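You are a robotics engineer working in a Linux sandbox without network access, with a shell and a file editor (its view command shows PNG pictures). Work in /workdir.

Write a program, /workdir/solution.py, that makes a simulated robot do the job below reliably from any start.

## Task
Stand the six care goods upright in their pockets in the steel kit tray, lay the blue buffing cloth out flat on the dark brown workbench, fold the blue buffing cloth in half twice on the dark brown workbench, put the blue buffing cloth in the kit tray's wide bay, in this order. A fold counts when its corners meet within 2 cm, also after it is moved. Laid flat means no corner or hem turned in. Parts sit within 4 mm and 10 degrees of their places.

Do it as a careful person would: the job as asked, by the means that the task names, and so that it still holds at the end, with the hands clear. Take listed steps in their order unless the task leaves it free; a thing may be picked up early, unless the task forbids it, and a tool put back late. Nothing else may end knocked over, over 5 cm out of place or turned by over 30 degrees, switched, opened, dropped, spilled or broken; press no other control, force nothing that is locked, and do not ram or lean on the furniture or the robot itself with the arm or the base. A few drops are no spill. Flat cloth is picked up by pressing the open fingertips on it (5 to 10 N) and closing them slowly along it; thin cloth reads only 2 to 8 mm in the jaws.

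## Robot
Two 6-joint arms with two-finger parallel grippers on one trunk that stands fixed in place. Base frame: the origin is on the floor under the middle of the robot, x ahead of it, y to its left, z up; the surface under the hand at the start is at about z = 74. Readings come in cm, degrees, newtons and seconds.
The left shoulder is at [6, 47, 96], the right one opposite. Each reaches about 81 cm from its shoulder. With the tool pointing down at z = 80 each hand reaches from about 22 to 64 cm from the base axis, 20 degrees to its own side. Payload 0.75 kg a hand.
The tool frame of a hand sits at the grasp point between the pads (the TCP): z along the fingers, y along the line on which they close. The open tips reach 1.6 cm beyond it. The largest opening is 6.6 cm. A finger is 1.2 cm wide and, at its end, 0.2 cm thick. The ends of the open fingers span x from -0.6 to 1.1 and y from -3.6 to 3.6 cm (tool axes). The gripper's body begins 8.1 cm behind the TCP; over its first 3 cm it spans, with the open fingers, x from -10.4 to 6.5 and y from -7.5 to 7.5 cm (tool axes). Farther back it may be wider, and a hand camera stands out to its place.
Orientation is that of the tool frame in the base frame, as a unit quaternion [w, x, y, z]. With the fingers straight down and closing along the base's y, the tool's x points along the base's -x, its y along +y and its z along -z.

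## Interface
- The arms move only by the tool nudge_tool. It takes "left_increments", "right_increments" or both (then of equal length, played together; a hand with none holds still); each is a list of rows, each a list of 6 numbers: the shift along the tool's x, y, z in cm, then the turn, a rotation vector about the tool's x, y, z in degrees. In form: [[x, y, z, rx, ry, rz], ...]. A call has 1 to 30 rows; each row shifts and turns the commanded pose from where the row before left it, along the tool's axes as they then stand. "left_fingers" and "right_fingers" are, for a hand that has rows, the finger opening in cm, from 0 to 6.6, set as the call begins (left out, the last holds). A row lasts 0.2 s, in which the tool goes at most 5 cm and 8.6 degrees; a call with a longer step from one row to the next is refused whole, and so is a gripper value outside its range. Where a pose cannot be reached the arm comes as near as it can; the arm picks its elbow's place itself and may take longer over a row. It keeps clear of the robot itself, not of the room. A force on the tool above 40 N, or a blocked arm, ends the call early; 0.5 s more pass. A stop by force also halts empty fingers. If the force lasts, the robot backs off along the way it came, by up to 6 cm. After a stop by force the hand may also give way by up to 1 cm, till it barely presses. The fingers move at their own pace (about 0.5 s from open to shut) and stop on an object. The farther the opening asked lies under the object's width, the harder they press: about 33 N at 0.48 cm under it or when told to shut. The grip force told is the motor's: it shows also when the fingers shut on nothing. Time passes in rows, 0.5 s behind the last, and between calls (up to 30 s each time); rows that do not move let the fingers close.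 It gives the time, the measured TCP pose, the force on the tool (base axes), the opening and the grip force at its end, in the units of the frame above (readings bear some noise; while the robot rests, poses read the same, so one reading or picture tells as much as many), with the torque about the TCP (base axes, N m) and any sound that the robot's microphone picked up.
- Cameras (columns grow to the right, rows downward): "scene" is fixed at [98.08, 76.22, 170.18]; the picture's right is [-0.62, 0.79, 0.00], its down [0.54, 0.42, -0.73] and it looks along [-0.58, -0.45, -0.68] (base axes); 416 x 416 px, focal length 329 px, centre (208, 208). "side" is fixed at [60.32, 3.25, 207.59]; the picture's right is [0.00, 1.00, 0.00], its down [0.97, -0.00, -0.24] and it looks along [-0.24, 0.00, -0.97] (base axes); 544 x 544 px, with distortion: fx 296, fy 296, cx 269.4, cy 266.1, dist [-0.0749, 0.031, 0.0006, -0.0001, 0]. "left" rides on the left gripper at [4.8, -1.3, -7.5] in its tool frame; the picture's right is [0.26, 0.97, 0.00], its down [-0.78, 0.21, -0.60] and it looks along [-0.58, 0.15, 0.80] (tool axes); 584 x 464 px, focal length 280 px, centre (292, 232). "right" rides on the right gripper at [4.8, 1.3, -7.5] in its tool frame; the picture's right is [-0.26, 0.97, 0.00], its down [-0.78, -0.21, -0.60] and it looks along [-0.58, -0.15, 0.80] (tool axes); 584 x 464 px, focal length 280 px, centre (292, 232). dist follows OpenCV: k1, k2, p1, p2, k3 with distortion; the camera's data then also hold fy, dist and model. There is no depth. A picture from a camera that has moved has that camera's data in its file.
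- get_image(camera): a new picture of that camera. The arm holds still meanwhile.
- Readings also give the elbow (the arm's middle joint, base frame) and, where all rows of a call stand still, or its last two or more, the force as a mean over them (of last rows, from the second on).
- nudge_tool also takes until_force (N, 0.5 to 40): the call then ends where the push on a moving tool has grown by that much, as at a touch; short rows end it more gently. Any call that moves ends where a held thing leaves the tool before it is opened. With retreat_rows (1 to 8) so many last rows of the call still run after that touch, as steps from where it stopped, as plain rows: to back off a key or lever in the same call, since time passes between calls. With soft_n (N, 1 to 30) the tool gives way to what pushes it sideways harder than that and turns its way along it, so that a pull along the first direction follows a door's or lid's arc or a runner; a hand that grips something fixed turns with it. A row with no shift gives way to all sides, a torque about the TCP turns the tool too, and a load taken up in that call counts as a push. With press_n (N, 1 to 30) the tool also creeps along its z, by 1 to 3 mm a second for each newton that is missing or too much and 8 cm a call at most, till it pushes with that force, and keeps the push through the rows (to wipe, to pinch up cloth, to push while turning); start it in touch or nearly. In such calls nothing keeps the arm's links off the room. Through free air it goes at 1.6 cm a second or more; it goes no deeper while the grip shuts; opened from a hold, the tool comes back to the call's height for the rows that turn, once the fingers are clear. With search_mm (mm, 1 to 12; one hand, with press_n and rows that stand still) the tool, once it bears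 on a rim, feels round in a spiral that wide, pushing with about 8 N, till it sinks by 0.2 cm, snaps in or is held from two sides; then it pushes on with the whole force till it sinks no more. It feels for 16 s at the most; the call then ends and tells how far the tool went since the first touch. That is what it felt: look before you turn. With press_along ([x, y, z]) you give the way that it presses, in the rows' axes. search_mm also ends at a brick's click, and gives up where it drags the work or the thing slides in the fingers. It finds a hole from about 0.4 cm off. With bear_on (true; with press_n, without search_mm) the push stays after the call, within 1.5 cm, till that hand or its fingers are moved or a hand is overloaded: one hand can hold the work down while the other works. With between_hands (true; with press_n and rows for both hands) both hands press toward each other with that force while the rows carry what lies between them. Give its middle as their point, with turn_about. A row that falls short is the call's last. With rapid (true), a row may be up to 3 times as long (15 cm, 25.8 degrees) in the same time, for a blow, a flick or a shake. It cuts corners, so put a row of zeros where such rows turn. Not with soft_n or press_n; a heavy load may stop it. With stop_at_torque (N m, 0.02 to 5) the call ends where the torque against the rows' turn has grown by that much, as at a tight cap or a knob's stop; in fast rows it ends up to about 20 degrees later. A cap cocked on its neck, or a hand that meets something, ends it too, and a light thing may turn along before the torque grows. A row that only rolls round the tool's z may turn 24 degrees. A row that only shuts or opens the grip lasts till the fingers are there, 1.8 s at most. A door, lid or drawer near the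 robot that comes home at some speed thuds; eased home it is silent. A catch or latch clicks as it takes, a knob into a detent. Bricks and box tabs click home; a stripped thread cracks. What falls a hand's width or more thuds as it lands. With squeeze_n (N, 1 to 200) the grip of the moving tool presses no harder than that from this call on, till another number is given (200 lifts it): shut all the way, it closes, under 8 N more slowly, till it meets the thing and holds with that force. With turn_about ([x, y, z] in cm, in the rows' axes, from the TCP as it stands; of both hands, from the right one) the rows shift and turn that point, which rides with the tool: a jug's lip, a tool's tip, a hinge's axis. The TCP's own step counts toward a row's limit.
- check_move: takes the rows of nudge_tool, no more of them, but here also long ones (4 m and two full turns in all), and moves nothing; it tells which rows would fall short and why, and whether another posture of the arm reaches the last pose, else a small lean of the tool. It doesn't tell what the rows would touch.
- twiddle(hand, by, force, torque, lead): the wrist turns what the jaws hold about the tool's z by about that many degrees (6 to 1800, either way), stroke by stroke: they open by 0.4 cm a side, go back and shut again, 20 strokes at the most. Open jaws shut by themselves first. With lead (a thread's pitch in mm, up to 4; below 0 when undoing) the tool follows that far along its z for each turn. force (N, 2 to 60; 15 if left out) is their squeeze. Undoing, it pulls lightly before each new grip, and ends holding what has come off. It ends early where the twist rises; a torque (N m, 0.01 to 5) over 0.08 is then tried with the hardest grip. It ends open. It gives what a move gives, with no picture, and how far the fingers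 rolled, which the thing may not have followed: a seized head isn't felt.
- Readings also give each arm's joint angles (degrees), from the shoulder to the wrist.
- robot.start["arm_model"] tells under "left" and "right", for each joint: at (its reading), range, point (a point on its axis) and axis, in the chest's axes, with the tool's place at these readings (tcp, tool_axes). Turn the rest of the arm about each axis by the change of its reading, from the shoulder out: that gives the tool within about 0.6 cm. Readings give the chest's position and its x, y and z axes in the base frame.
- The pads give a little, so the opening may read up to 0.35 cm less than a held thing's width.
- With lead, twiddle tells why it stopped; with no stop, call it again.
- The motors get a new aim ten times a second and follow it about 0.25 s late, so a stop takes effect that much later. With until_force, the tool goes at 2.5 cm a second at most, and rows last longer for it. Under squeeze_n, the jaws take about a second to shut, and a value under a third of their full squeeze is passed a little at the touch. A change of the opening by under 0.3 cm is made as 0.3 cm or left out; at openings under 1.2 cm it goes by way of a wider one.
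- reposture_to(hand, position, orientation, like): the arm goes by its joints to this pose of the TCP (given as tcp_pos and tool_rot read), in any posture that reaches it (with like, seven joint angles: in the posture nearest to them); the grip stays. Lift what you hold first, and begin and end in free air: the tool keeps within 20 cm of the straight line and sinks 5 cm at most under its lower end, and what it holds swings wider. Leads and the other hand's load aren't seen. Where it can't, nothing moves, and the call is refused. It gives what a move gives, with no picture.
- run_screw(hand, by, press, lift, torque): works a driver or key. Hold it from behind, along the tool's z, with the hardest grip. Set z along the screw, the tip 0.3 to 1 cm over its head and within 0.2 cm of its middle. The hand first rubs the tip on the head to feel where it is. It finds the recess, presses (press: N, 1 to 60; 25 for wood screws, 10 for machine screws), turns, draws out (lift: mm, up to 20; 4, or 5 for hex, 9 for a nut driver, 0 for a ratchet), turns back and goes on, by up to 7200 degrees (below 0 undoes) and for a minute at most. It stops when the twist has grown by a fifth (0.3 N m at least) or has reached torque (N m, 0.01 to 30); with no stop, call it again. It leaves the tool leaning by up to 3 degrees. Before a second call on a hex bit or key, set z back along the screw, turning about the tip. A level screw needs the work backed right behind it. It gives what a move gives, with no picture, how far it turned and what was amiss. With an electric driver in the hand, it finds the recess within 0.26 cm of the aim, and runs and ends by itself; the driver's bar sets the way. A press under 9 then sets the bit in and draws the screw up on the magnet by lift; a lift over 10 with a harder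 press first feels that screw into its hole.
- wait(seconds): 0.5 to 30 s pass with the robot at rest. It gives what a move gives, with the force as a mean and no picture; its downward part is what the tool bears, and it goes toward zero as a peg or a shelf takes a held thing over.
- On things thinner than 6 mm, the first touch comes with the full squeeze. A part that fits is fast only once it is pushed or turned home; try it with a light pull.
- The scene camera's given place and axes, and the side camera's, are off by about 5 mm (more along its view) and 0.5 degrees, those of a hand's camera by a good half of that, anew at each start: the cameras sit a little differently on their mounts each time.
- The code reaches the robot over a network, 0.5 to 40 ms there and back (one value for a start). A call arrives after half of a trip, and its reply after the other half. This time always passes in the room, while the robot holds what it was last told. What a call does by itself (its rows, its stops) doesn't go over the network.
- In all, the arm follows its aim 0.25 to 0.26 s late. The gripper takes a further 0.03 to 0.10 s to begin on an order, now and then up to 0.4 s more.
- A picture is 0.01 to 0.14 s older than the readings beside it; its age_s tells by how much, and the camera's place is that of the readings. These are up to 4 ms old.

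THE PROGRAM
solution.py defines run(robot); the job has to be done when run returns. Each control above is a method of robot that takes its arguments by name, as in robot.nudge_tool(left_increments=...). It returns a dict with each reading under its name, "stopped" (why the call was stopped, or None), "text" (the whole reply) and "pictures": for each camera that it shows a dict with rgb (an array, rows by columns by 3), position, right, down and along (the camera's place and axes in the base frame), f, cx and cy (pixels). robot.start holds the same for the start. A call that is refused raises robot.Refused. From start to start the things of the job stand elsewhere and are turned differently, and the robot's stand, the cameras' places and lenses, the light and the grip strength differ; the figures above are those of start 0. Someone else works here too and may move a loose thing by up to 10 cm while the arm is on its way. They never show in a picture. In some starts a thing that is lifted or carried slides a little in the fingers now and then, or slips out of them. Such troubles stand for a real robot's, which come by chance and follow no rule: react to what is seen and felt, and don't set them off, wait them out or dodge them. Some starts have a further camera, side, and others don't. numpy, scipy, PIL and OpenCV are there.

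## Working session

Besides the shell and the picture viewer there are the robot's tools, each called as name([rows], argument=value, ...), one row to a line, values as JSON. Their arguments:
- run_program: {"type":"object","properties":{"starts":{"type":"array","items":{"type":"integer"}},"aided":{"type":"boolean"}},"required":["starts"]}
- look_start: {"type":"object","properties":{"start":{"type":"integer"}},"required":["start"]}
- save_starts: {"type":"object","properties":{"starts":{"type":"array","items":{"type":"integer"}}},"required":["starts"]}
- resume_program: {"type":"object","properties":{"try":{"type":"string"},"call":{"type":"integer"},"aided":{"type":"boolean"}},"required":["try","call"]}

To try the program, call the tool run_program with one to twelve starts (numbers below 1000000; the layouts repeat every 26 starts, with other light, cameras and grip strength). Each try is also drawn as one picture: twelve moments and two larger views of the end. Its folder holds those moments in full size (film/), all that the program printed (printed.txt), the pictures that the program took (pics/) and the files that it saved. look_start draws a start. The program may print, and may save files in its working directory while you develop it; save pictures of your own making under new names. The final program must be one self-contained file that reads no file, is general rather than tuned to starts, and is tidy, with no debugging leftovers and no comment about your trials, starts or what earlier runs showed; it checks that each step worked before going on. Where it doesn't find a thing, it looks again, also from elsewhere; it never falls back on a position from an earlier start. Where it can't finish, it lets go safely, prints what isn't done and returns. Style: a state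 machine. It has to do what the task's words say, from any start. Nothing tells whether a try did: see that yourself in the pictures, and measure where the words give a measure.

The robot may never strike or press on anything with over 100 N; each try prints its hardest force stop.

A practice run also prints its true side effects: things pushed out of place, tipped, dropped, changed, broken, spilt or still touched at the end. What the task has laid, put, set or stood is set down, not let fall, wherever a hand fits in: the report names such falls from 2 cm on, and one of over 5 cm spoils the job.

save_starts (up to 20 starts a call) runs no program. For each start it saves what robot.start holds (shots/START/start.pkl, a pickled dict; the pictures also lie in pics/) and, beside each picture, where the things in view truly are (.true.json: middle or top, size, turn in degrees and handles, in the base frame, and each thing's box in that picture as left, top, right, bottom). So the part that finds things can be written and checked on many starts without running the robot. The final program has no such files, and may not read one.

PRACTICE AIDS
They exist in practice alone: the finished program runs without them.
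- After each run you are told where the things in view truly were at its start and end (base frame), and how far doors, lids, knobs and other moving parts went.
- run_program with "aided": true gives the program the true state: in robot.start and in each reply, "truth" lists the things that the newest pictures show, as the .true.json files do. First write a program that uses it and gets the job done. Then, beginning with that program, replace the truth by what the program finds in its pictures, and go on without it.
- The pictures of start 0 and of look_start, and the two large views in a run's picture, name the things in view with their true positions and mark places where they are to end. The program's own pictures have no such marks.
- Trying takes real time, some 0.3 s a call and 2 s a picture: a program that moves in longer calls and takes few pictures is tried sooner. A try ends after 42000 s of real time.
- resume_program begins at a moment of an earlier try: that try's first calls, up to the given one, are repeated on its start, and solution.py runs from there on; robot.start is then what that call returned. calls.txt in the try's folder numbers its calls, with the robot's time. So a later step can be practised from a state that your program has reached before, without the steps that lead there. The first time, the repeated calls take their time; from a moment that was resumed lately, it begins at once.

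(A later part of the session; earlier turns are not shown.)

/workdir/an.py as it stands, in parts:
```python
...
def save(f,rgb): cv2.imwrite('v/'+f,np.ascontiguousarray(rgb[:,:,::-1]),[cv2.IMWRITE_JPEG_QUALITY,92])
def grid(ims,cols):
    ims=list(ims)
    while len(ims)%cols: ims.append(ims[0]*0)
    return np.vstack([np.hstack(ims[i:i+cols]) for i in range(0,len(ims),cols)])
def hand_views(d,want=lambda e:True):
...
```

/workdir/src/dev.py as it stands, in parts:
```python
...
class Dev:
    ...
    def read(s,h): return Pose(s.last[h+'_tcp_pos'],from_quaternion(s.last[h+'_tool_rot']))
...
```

```bash
cd /workdir && cat src/k_cloth.py src/dev3.py
```

```text
class ClothJob(Machine):
    """Lays the cloth out flat, folds it twice and puts it in the tray's bay, looking at it after each step."""

    def __init__(self, job):
        super().__init__()
        self.job, self.body, self.world = job, job.body, job.world
        self.left, self.right = self.arms = job.body.arms
        self.hands = Hands(job.body)
        self.lookouts, self.sheet, self.done, self.holds = [], None, [], []
        self.expected = CLOTH_POINTS[::8, ::8][self.world.to_cloth[::8, ::8] < 2]
        self.open_side = self.open_end = np.zeros(3)

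    # looking

    def find_lookouts(self):
        """Joints at which either hand looks down on the bench from high above, each with the view that it would have."""
        self.body.set_fingers(self.arms, OPEN, squeeze_n=200)
        for arm in self.arms:
            blank = self.body.look(arm)
            for x, y, yaw, lean in itertools.product(range(26, 60, 8), range(-25, 66, 10), (0, -90), (0, 18)):
                q = arm.joints_for(Pose((x, y * arm.sign, 106), pointing_down(yaw * arm.sign, lean)), np.zeros(6))
                if q is not None:
                    view = copy.copy(blank)
                    view.pose = arm.camera_at(q)[0]
                    self.lookouts.append((arm, q, view))

    def survey(self, wanted):
        """Look from above until the wanted points and the cloth's whole outline are charted. Returns the views."""
        sheet, views = Sheet(self.world), []
        for _ in range(12):
            groups = [wanted] if sheet.outline is None else [wanted, sheet.outline[::8], sheet.unseen()[::4]]
            points = np.vstack(groups)
            lacking = lambda shown: over(1, shown / 0.013)
            before = lacking(on_chart(sheet.sharpness, points))
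            gains = [over(before, lacking(sharpness(view, points))).sum() * (1 - norm(arm.tool.p - view.pose.p) / 200)
                     for arm, _, view in self.lookouts]
            if max(gains) < (0.5 if len(sheet.unseen()) else 2 + 0.02 * len(wanted)):
                break
            arm, q, _ = self.lookouts[int(np.argmax(gains))]
            self.body.park(self.body.other(arm))
            self.body.rise(arm)
            self.body.travel(arm, q, fingers=OPEN)
            views.append(self.body.look(arm))
            sheet.add(views[-1])
        self.sheet = sheet
        return views

    def chart_bench(self):
        """Find the cloth, and where the bench has room for it."""
        if not self.lookouts:
            self.find_lookouts()
        self.job.locate_tray()
        wanted = box_points(np.arange(20, 74, 2.5), np.arange(-58, max(self.world.tray.p[1], 20) + 15 * self.attempts["search"], 2.5), (BENCH,))
        views = self.survey(wanted)
        if self.sheet.outline is None:
            if not self.attempt("search", 3):
                return None
            return self.chart_bench
        self.world.chart_rim(views)
        self.world.chart_room(views, self.sheet.mask > 0)
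        return self.decide

    def inspect(self):
        self.survey(self.expected)
        return self.chart_bench if self.sheet.outline is None else self.decide

    def lies_as(self, size, off, dent):
        """Whether the cloth fills a rectangle of about that size."""
        strays = self.sheet.strays(size)
        P('  shape', self.sheet.rectangle()[1], np.round(strays, 2))
        return strays[0] < off and strays[1] < dent

    def decide(self):
        """Go on from the last step whose result the bench shows."""
        self.expected = CLOTH_POINTS[::8, ::8][self.sheet.depth[::8, ::8] > -1]
        CLOTH('decide')
        SHOW(self)
        if self.lies_as(vec(WIDTH, LENGTH), 1.25, 1.2):
            self.done = ["flat"]
            return self.fold_once
        if self.done[-1:] == ["first fold"] and self.lies_as(vec(WIDTH / 2, LENGTH), 1.5, 1.5):
            return self.fold_again
        if self.done[-1:] == ["second fold"] and self.lies_as(vec(WIDTH / 2, LENGTH / 2), 1.8, 2.0):
            return self.stow
        folded_twice, self.done = len(self.done) > 2, []
        return self.pull if folded_twice else self.spread

    def expect(self, lay, depth, length):
        self.expected = lay.frame.apply(box_points(*[np.arange(-size / 2, size / 2, 2.0) for size in (depth, length)], (0,)))

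    def make_room(self, state):
        """The hands cannot go on where the cloth lies: begin again with `state`, and shun that place."""
        P('TROUBLE cramped', self.sheet.rectangle()[0].p)
        self.world.cramped.append(self.sheet.rectangle()[0].p)
        self.done = []
        return state

    # laying it flat

    def take(self, carry, marks, radius, on_line=False):
        """Pinch the cloth with each hand in turn, after a close look at it round a mark. Returns the carry as it is held."""
        pinches = {}
        order = sorted(zip(carry.pinches, marks), key=lambda pair: norm(pair[0].arm.tool.p - pair[0].point))
        self.body.park(self.body.other(order[0][0].arm))
        for pinch, mark in order:
            shift = self.hands.sight(self.sheet, pinch, mark, radius, on_line)
            pinches[pinch.arm] = self.hands.pinch(pinch.shifted(shift), (carry.middle if carry.behind is None else carry.behind) - pinch.point)
        return Carry([pinches[arm] for arm in carry.arms], carry.behind)

    def spread(self):
        """Take the cloth by a long hem if one shows, else by its far ends; stretch it and lay it down trailing."""
        if not self.attempt("spread", 24):
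            return None
        world, sheet, hands = self.world, self.sheet, self.hands
        hems = long_hems(sheet) if sheet.area > 0.36 * LENGTH * WIDTH else []
        P('SPREAD area %.0f' % sheet.area, [(round(d, 1), a[:2].round(), b[:2].round()) for d, a, b in hems[:3]])
        misled = self.holds[-1:] == ["hem"] and sheet.area < 0.75 * LENGTH * WIDTH
        hems = [entry for entry in hems[:3] if entry[0] < (3 if misled else 5)]
        heaped = self.holds[-1:] != ["corner"] and sheet.area < 0.3 * LENGTH * WIDTH
        if not hems and (misled or heaped or self.holds[-2:] == ["ends", "ends"]):
            return self.pull
        self.open_side = np.zeros(3)
        plan = next(filter(None, (plan_spreading(world, self.arms, sheet, ends, True) for _, *ends in hems)), None)
        hold = "hem" if plan else "ends"
        if hems and plan is None:
            self.make_room(None)
        plan = plan or plan_spreading(world, self.arms, sheet, far_ends(sheet), False)
        if plan is None:
            return self.make_room(self.pull)
        P(' plan', plan.ends[0][:2], plan.ends[1][:2], [(p.point[:2], round(p.yaw), p.lean) for p in plan.carry.pinches], 'lay', plan.lay.frame.p[:2], round(heading(plan.lay.frame.R[:, 0])), plan.lay.way, 'hang', plan.lay.hang, 'cost %.1f' % plan.lay.cost)
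        carry = self.take(plan.carry, plan.ends, 6.0)
        self.expect(plan.lay, plan.lay.hang + 2, plan.most + 3)
        hands.carry(carry, plan.lay.lifting(carry, plan.least))
        span = hands.stretch(carry, 1.2 if plan.most - plan.least < 10 else 2.2, plan.most)
        hands.carry(carry, [carry.station + vec(0, 0, 0, 0, span - carry.station[4])])
        self.body.wait(1.0)
        self.holds.append(hold)
        hands.carry(carry, plan.lay.lowering(carry, span)[:-1], 2.0)
        hands.iron(plan.lay.ironing(carry, span))
        hands.let_go(carry, 4.5)
        return self.inspect

    def pull(self):
        """Take the cloth by a corner and draw it out long on the open bench."""
        if not self.attempt("pull", 10):
            return None
        sheet, hands = self.sheet, self.hands
        middle = sheet.outline.mean(0)
        places = sorted(sheet.true_corners(), key=lambda place: (middle - place) @ (self.open_side + self.open_end))
        self.open_side = self.open_end = np.zeros(3)
        plan = plan_pulling(self.world, self.arms, sheet, places + far_ends(sheet) + [middle])
        if plan is None:
            raise Trouble("neither hand reaches the cloth")
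        P('PULL', plan.ends, plan.carry.arms[0].side, plan.lay.frame.p[:2], round(heading(plan.lay.frame.R[:, 0])), plan.lay.way, 'spin %.0f cost %.1f' % (plan.lay.station(plan.carry, 0, 0, 0)[3], plan.lay.cost))
        carry = self.take(plan.carry, plan.ends, 6.0)
        self.expect(plan.lay, 48, 24)
        hands.carry(carry, high_lifting(carry, plan.lay))
        self.holds.append("corner")
        hands.carry(carry, plan.lay.lowering(carry, 0)[:-1], 2.0)
        hands.iron(plan.lay.ironing(carry, 0))
        hands.let_go(carry, 4.5)
        return self.inspect

    # folding it and putting it away

    def fold_once(self):
        """Lift the cloth by the middles of its short hems, so that its halves hang together, and lay it down as a strip."""
        if not self.attempt("first fold", 8):
            return None
        plan = plan_first_fold(self.world, self.arms, self.sheet)
        if plan is None:
            return self.make_room(self.spread)
        middles, carry, lay = plan
        P('FOLD1', [(p.point[:2], round(p.yaw), p.lean) for p in carry.pinches], 'lay', lay.frame.p[:2], round(heading(lay.frame.R[:, 0])), lay.way, 'cost %.1f' % lay.cost)
        carry = self.take(carry, middles, 17.0, True)
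        span = carry.station[4]
        self.expect(lay, WIDTH / 2 + 3, LENGTH + 3)
        self.hands.carry(carry, lay.lifting(carry, span))
        self.body.wait(1.0)
        self.hands.carry(carry, lay.lowering(carry, span), 2.0)
        self.hands.let_go(carry, 3.0)
        self.done.append("first fold")
        self.open_side = -lay.way * lay.frame.R[:, 0]
        return self.inspect

    def grip_faces(self, grip, thickness):
        """Take a folded cloth by its faces, and check by the fingers' opening that no layer is left out."""
        self.body.park(self.body.other(grip.arm))
        grip = grip.shifted(self.hands.sight(self.sheet, grip.stroke, grip.corner, 6.0))
        self.hands.take_by_faces(grip)
        if not self.hands.holding(grip.arm, thickness):
            self.body.follow({grip.arm: grip.arm.line([grip.sliding_in()[-1]], 1.0, 3)}, grip.GAPE, free=False)
            self.body.move(grip.arm, [grip.lower_tip(-2.2, 1.2), grip.lying_over()[0]], 1.0, free=False)
            raise Trouble("the fingers do not hold all the layers")
        return grip

    def fold_again(self):
        """Take the strip's right end by its faces and turn it over onto the left end."""
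        if not self.attempt("second fold", 12):
            return None
        body, sheet, arm = self.body, self.sheet, self.right
        frame = sheet.rectangle()[0]
        far = np.sign(frame.R[:, 0] @ self.open_side)
        side, corners = far * frame.R[:, 0], [sheet.corner(far, left)[0] for left in (-1, 1)]
        grip = plan_second_fold(self.world, arm, corners, side)
        if grip is None:
            return self.make_room(self.spread)
        P('FOLD2', corners[0][:2], corners[1][:2], grip.facing, grip.askew, grip.stroke.lean)
        body.park(self.left)
        for q in itertools.islice(arm.viewpoints(corners[1], (20, 24, 28), 81), 1):
            body.travel(arm, q, 86, OPEN)
            shift = sheet.offset(body.look(arm), corners[1], 6.0)
            if shift is None:
                raise Trouble("the cloth does not lie as it was seen")
            corners[1] = corners[1] + shift
        grip = self.grip_faces(grip, 0.195)
        poses = folding_over(grip, corners[1])
        body.move(arm, poses[:5], 2.0, free=False)
        CLOTH('mid', grip)
        body.move(arm, poses[5:], 2.0, free=False)
        P('  end roll', np.degrees(np.arcsin(arm.tool.R[:, 2] @ grip.inward)))
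        CLOTH('down', grip)
        body.follow({arm: arm.line([poses[-1].shifted(0.5 * UP)], 1.0, 2)}, 2.0, free=False)
        self.hands.taken_at.clear()
        body.move(arm, leaving(grip, poses[-1], grip.inward), 1.5, free=False)
        CLOTH('free', grip)
        self.done.append("second fold")
        self.open_end = grip.inward
        self.expected = self.expected[(self.expected - frame.p) @ grip.inward > -2]
        return self.inspect

    def stow(self):
        """Take the folded cloth by its faces near its open corner and lay it in the bay."""
        if not self.attempt("stow", 10):
            return None
        body, sheet, world, arm = self.body, self.sheet, self.world, self.left
        self.job.locate_tray()
        frame, size = sheet.rectangle()
        far, left = np.sign(frame.R[:, 0] @ self.open_side), np.sign(frame.R[:, 1] @ self.open_end)
        plan = plan_stowing_cloth(world, arm, sheet.corner(far, left)[0], -left * frame.R[:, 1], far * frame.R[:, 0], size, 5.2)
        if plan is None:
            return self.make_room(self.pull)
        P('STOW', plan[0].corner[:2], plan[0].facing, plan[0].askew, plan[0].stroke.lean, 'way', plan[1], size)
        grip = self.grip_faces(plan[0], 0.345)
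        carrying, laying, withdrawing = stowing(world, grip, size, plan[1])
        body.move(arm, carrying, 2.5, free=False)
        body.wait(1.0)
        CLOTH('hang')
        body.move(arm, laying, 2.0, free=False)
        CLOTH('down')
        body.follow({arm: arm.line([laying[-1].shifted(0.5 * UP)], 1.0, 2)}, 2.0, free=False)
        self.hands.taken_at.clear()
        body.move(arm, withdrawing, 1.5, free=False)
        self.done.append("bay")
        return self.check_bay

    def check_bay(self):
        self.job.locate_tray()
        CLOTH('FINAL')
        EXTRA(self, self.world.tray.apply((BAY, 0, FLOOR)))
        return None

    def recover(self, state, trouble):
        P('TROUBLE', state.__name__, trouble)
        return self.back_off if self.attempt("trouble", 20) else None

    def back_off(self):
        self.hands.put_back()
        return self.inspect


def run(robot):
    job = Job(robot)
    job.run(job.wake)
    cloth = ClothJob(job)
    cloth.run(cloth.chart_bench)
    job.finish()


import pickle, time
LOG=[]; OUT=open('out.txt','w'); T0=time.time(); WHY=collections.Counter()
np.set_printoptions(linewidth=200,suppress=True,precision=2,legacy='1.25')
class Spy:
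    def __init__(s,r): s.r=r; s.start=r.start; s.Refused=r.Refused; s.clock=r.start.get('clock',0); s.truth=r.start.get('truth'); s.n=0; s.last=r.start; s.aided='truth' in r.start; SPY.append(s)
    def __getattr__(s,name):
        def call(**k):
            try: r=getattr(s.r,name)(**k)
            except s.Refused as e: P('REFUSED',name,str(e)[:200]); s.n+=1; raise
            s.n+=1; s.clock=r.get('clock',s.clock); s.truth=r.get('truth',s.truth); s.aided|='truth' in r
            if 'clock' in r: s.last=r
            extra={k:v for k,v in r.items() if k not in ('text','pictures','truth','stopped','clock','chest position','chest axes') and not k.startswith(('left_','right_')) and 'joints allow' not in k and 'stops so far' not in k}
            if extra and name!='get_image': P('EXTRA',name,str(extra)[:400])
            if r.get('stopped'): P('STOPPED',name,r['stopped'])
            return r
        return call
SPY=[]; JOBS=[]; GAUGE=[np.zeros(3)]
def P(*a): print('[%d %.0fs]'%(SPY[0].n,SPY[0].clock),*a,file=OUT,flush=True)
def true(name): return [t for t in (SPY[0].truth or []) if name in t['name']]
def CLOTH(tag,grip=None):
    if not SPY[0].aided: return
    cams=JOBS[0].body.fixed_cameras
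    if grip is not None: JOBS[0].body.look(grip.arm); LOG[-1]['tag']=tag; cams=[None]+cams
    if tag=='decide': cams=[None]+cams
    TRUTH.clear()
    for cam in cams:
        if cam: SPY[0].get_image(camera=cam)
        if true('blue'): break
    else: return P('TRUE',tag,'not seen')
    t=true('blue')[0]; tr=true('steel kit tray')
    if tr: GAUGE[0]=flat(JOBS[0].world.tray.p-tr[0]['centre'])
    c=np.array(t['own_corners'])+GAUGE[0]; d=np.sort(spatial.distance.pdist(c)); h=np.sort(spatial.distance.pdist(c[:,:2]))
    TRUTH[:]=[d,t]
    if grip is None: P('TRUE',tag,'open',t['lies_open'],'top',t['top_z'],(c-BENCH*UP).round(1).tolist(),'gaps',d.round(1),'level %.1f'%h[-1])
    else: P('TRUE',tag,'in',((c-grip.hem)@grip.inward).round(1),'side',((c-grip.hem)@grip.side).round(1),'z',(c[:,2]-BENCH).round(1),'top',t['top_z'],'max %.1f'%d[-1])
VIEWS=[]; TRUTH=[]; OPT=eval('dict(%s)'%open('/workdir/opts.txt').read())
def EXTRA(job,point):
    a=job.left; qs=list(itertools.islice(a.viewpoints(point,(26,30,34),87),30))
    for q in qs[::max(len(qs)//3,1)][:3]: job.body.travel(a,q,fingers=OPEN); job.body.look(a); LOG[-1]['tag']='bay'
_decide=ClothJob.decide
def decide(s):
    r=_decide(s); P('VERDICT',r.__name__)
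    if TRUTH and OPT.get('gate'):
        d,t=TRUTH
        if r.__name__=='fold_again' and d[1]>2.3: P('GATE strip'); s.done=[]; r=s.spread
        if r.__name__=='stow' and d[-1]>2.6: P('GATE quarter'); s.done=[]; r=s.pull
    return None if OPT.get('once') and r.__name__ in('spread','pull') and s.attempts['first fold'] else r
ClothJob.decide=decide
_add=Sheet.add
def add(s,v):
    if not s.sharpness.any(): VIEWS.clear()
    VIEWS.append(v); _add(s,v)
Sheet.add=add
def SHOW(job):
    sheet=job.sheet; im=np.zeros(BENCH_CHART.shape+(3,),np.uint8); best=np.zeros(BENCH_CHART.shape)
    for v in VIEWS:
        s=sharpness(v,CLOTH_POINTS); b=s>best; im[b]=sample(v.rgb,v.project(CLOTH_POINTS))[b]; best[b]=s[b]
    im=(255*(im/255.)**0.7).astype(np.uint8)
    for t in sheet.tips(): cv2.circle(im,tuple(np.round(BENCH_CHART.cells(t.place)).astype(int).tolist()),4,(255,0,0),1)
    im=cv2.getRectSubPix(im,(260,300),tuple(map(float,BENCH_CHART.cells(sheet.outline.mean(0))))).transpose(1,0,2)[::-1,::-1]
    cv2.imwrite('sheet_%04d.jpg'%SPY[0].n,np.ascontiguousarray(im[:,:,::-1])); P('  views',len(VIEWS))
_look=Body.look
def look(self,arm):
    v=_look(self,arm); v.n=SPY[0].n
    LOG.append(dict(n=SPY[0].n,side=arm.side,q=arm.q.copy(),pose=(v.pose.p,v.pose.R),mount=(arm.mount.p,arm.mount.R),opening=arm.opening,truth=SPY[0].truth,errors=arm.errors.copy(),tint=v.bench_tint))
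    return v
Body.look=look
def dump(**k): pickle.dump(dict(log=LOG,start={a:b for a,b in SPY[0].start.items() if a!='pictures'},**k),open('log.pkl','wb'))
def bare_view(v):
    for k in ('smooth','shade','tint','tint_bounds','rgb'): v.__dict__.pop(k,None)
    v.likenesses={}; return v
class Saver(pickle.Pickler):
    def persistent_id(s,o):
        if isinstance(o,type) and globals().get(o.__name__) is o and o.__module__==Pose.__module__: return ('cls',o.__name__)
        if isinstance(o,Spy): return ('robot',)
        if isinstance(o,Kind): return ('kind',o.name)
        if isinstance(o,np.ndarray) and o.shape[:2]==(464,584) and o.dtype==np.float32: return ('none',)
class Loader(pickle.Unpickler):
    def persistent_load(s,p): return None if p[0]=='none' else globals()[p[1]] if p[0]=='cls' else SPY[0] if p[0]=='robot' else KINDS[p[1]]
def mark(r): return [r['clock']]+list(r['left_tcp_pos'])+list(r['right_tcp_pos'])
def keep(job,state):
    import gzip
    with gzip.open('ck_%d.pkz'%SPY[0].n,'wb',1) as f:
        pickle.dump(dict(n=SPY[0].n,mark=mark(SPY[0].last),state=state),f); Saver(f).dump(job)
    P('KEPT',state)
def opener(f):
    import gzip
    return gzip.open(f,'rb') if f.endswith('z') else open(f,'rb')
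def revive():
    import glob
    m=np.array(mark(SPY[0].start)); best=[]
    for f in glob.glob('/workdir/runs/*/ck_*.pk?'):
        h=pickle.load(opener(f)); d=np.abs(np.array(h['mark'])-m); best.append((d[0]*0.05+d[1:].sum(),f))
    d,f=min(best,key=lambda b:(round(b[0],2),[-ord(c) for c in b[1]]))
    with opener(f) as fh: h=pickle.load(fh); job=Loader(fh).load()
    (job.world.__dict__).setdefault('cramped',[]); job.__dict__.setdefault('holds',[]); SPY[0].n=h['n']; P('REVIVED',f,'%.2f'%d,h['state']); job.body.note(SPY[0].start)
    if d>1.0:
        for arm in job.body.arms: job.body.synchronise(arm)
    return job,h['state']
KEEP={'chart_bench','fold_once','fold_again','stow','spread'}
def drive(job,state):
    while state:
        if state.__name__ in KEEP: keep(job,state.__name__)
        if state.__name__ in('spread','pull') and time.time()-T0>OPT.get('real',1e9): return P('TIME')
        if state.__name__=='choose' and not OPT.get('goods',1): return
        if state.__name__ in OPT.get('stop',()): return
        WHY.clear(); t=time.time()
        try: state=state()
        except Trouble as trouble: state=job.recover(state,trouble)
        if WHY: P('  why',dict(WHY))
Machine.run=drive
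def variant():
    L=open('/workdir/variants.txt').read().strip().split('\n'); open('/workdir/variants.txt','w').write('\n'.join(L[1:]+L[:1])); P('VARIANT',L[0]); return eval('dict(%s)'%L[0])
def main(robot):
    if robot.start['clock']<1:
        job=Job(robot); JOBS.append(job); job.run(job.wake); state='finish'
    else:
        job,state=revive(); JOBS.append(job)
    if isinstance(job,Job):
        job=ClothJob(job); state='chart_bench'
    job.run(getattr(job,state)); job.job.finish(); P('END',job.done,dict(job.attempts))
def run(robot):
    robot=Spy(robot)
    try: main(robot)
    except Exception:
        import traceback; P(traceback.format_exc()); print('EXC')
    P('real',time.time()-T0)
    dump()
```

```bash
cd /workdir && cat an.py | head -60; cat sh.py | head -50; ls runs/125_start9/pics | tail -30
```

```text
import sys,pickle,json,glob,os
for _f in sorted(glob.glob('/workdir/src/[a-z]_*.py')): exec(compile(open(_f).read(),_f,'exec'))
np.set_printoptions(linewidth=200,suppress=True,precision=2)
def load(d):
    st,log=pickle.load(open(f'runs/{d}/log.pkl','rb'))
    chest=Pose(st['chest position'],np.array(st['chest axes']).T)
    K={h:Kinematics(st['arm_model'][h],chest) for h in('left','right')}
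    return st,log,K
def rd(r,h): return Pose(r[h+'_tcp_pos'],from_quaternion(r[h+'_tool_rot']))
def shot(s):
    st=pickle.load(open(f'shots/{s}/start.pkl','rb')); th={}
    for f in sorted(glob.glob(f'shots/{s}/pics/*.true.json')):
        for t in json.load(open(f))['things']: th[(t['name'],tuple(t.get('centre',t.get('top'))))]=t
    return st,list(th.values())
def named(th,n): return [t for t in th if t['name']==n]
def save(f,rgb): cv2.imwrite('v/'+f,np.ascontiguousarray(rgb[:,:,::-1]),[cv2.IMWRITE_JPEG_QUALITY,92])
def grid(ims,cols):
    ims=list(ims)
    while len(ims)%cols: ims.append(ims[0]*0)
    return np.vstack([np.hstack(ims[i:i+cols]) for i in range(0,len(ims),cols)])
def hand_views(d,want=lambda e:True):
    L=pickle.load(open(f'runs/{d}/log.pkl','rb')); out=[]
    fs=sorted([f[:-4] for f in glob.glob(f'runs/{d}/pics/*.png') if f.endswith(('_left.png','_right.png'))],key=lambda f:int(os.path.basename(f).split('_')[0]))
    fs=fs[-len(L['log']):]
    for e,f in zip(L['log'],fs):
        assert f.endswith(e["side"])
        if not want(e): continue
        j=json.load(open(f+'.json')); j['rgb']=cv2.imread(f+'.png')[:,:,::-1]
        v=View(j); v.given=v.pose; v.pose=Pose(*e['pose']); v.q=e['q']; v.e=e; v.bench_tint=e.get('tint',v.bench_tint); v.f=f; v.n=e['n']; v.side=e['side']
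        v.tool=v.pose@Pose(*e['mount']).inverse()
        for side in(-1,1): v.hide(v.tool.apply(finger_points(side,e['opening'])),6)
        out.append(v)
    return L,out
TRUE={'bottle':'polish bottle','jar':'wax jar','bar':'buffing bar','block':'scouring block','brush':'hand brush'}
def draw(im,v,t,col=(0,255,255),k=1,off=(0,0)):
    for c,_,px in t.drawn(v): cv2.polylines(im,[np.round(((px+0.5-off)*k-0.5)*16).astype(np.int32)],True,col,1,cv2.LINE_AA,4)
def crop(v,ts,size=260,r=6.0,c=None):
    c=ts[0].middle if c is None else c; p=v.project(c); r=v.focal[0]*r/v.pose.local(c)[2]; k=size/2/r; off=p+0.5-r
    im=cv2.warpAffine(v.rgb,np.array([[k,0,(0.5-off[0])*k-0.5],[0,k,(0.5-off[1])*k-0.5]]),(size,size),flags=cv2.INTER_CUBIC)
    im=(255*(im/255.)**0.75).astype(np.uint8)
    for t in ts: draw(im,v,t,k=k,off=off)
    return im
exec(open('an.py').read())
import re,gzip
def P(*a): pass
WHY=collections.Counter()
class Loader(pickle.Unpickler):
    def persistent_load(s,p): return None if p[0] in('none','robot') else globals()[p[1]] if p[0]=='cls' else KINDS[p[1]]
def job_of(f):
    with (gzip.open(f) if f.endswith('z') else open(f,'rb')) as fh: pickle.load(fh); return Loader(fh).load()
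def sheets(d):
    L,vs=hand_views(d); world=job_of(sorted(glob.glob('runs/%s/ck_*.pkz'%d),key=os.path.getmtime)[-1]).world; true=None
    for l in open('runs/%s/out.txt'%d):
        m=re.match(r'\[(\d+) .*TRUE decide open (\S+) top (\S+) (\[\[.*\]\])',l)
        if m: true=(float(m[2]),float(m[3]),np.array(eval(m[4]))+BENCH*UP)
        m=re.match(r'\[(\d+) .* views (\d+)',l)
        if m:
            s=Sheet(world); s.n=int(m[1]); s.true=true; s.run=d; s.views=[v for v in vs if v.n<=s.n][-int(m[2]):]
            for v in s.views: s.add(v)
            yield s
def mosaic(sheet,r=27,k=1.3,lines=(),text=''):
    im=np.zeros(BENCH_CHART.shape+(3,),np.uint8); best=np.zeros(BENCH_CHART.shape)
    for v in sheet.views:
        s=sharpness(v,CLOTH_POINTS); b=s>best; im[b]=sample(v.rgb,v.project(CLOTH_POINTS))[b]; best[b]=s[b]
    im=(255*(im/255.)**0.7).astype(np.uint8); px=lambda p:tuple(np.round(BENCH_CHART.cells(p)).astype(int).tolist())
    for t in sheet.tips(): cv2.circle(im,px(t.place),4,(255,0,0),1)
    if sheet.true:
        for c in sheet.true[2]: cv2.circle(im,px(c),1,(255,255,0),2)
    for i,(a,b) in enumerate(lines): cv2.line(im,px(a),px(b),((0,255,0),(255,0,255))[i>0],1)
    im=cv2.getRectSubPix(im,(int(r*8),int(r*10)),tuple(map(float,BENCH_CHART.cells(sheet.rectangle()[0].p)))).transpose(1,0,2)[::-1,::-1]
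    im=cv2.resize(np.ascontiguousarray(im),None,fx=k,fy=k); cv2.putText(im,'%s/%d %s'%(sheet.run.replace('_start','.'),sheet.n,text),(2,12),0,0.42,(255,255,0)); return im
308_right.json
308_right.png
311_right.json
311_right.png
317_left.json
317_left.png
330_right.json
330_right.png
332_right.json
332_right.png
334_right.json
334_right.png
336_right.json
336_right.png
345_right.json
345_right.png
349_right.json
349_right.png
351_right.json
351_right.png
353_right.json
353_right.png
355_right.json
355_right.png
358_right.json
358_right.png
361_right.json
361_right.png
363_right.json
363_right.png
```

```bash
cd /workdir && cat > t1.py <<'E'
exec(open('an.py').read())
ims=[]
for d in ('125_start9','125_start20'):
    L,vs=hand_views(d,lambda e:e['n']>(290 if d.endswith('9') else 329))
    for v in vs:
        im=(255*(v.rgb/255.)**0.75).astype(np.uint8); im=cv2.resize(im,None,fx=0.62,fy=0.62,interpolation=cv2.INTER_AREA)
        cv2.putText(im,'%s %d %s'%(d[9:],v.n,v.e.get('tag','')),(3,14),0,0.5,(255,255,0),1); ims.append(im)
save('a.jpg',grid(ims,5))
E
python3 t1.py
```

```text
(no output)
```

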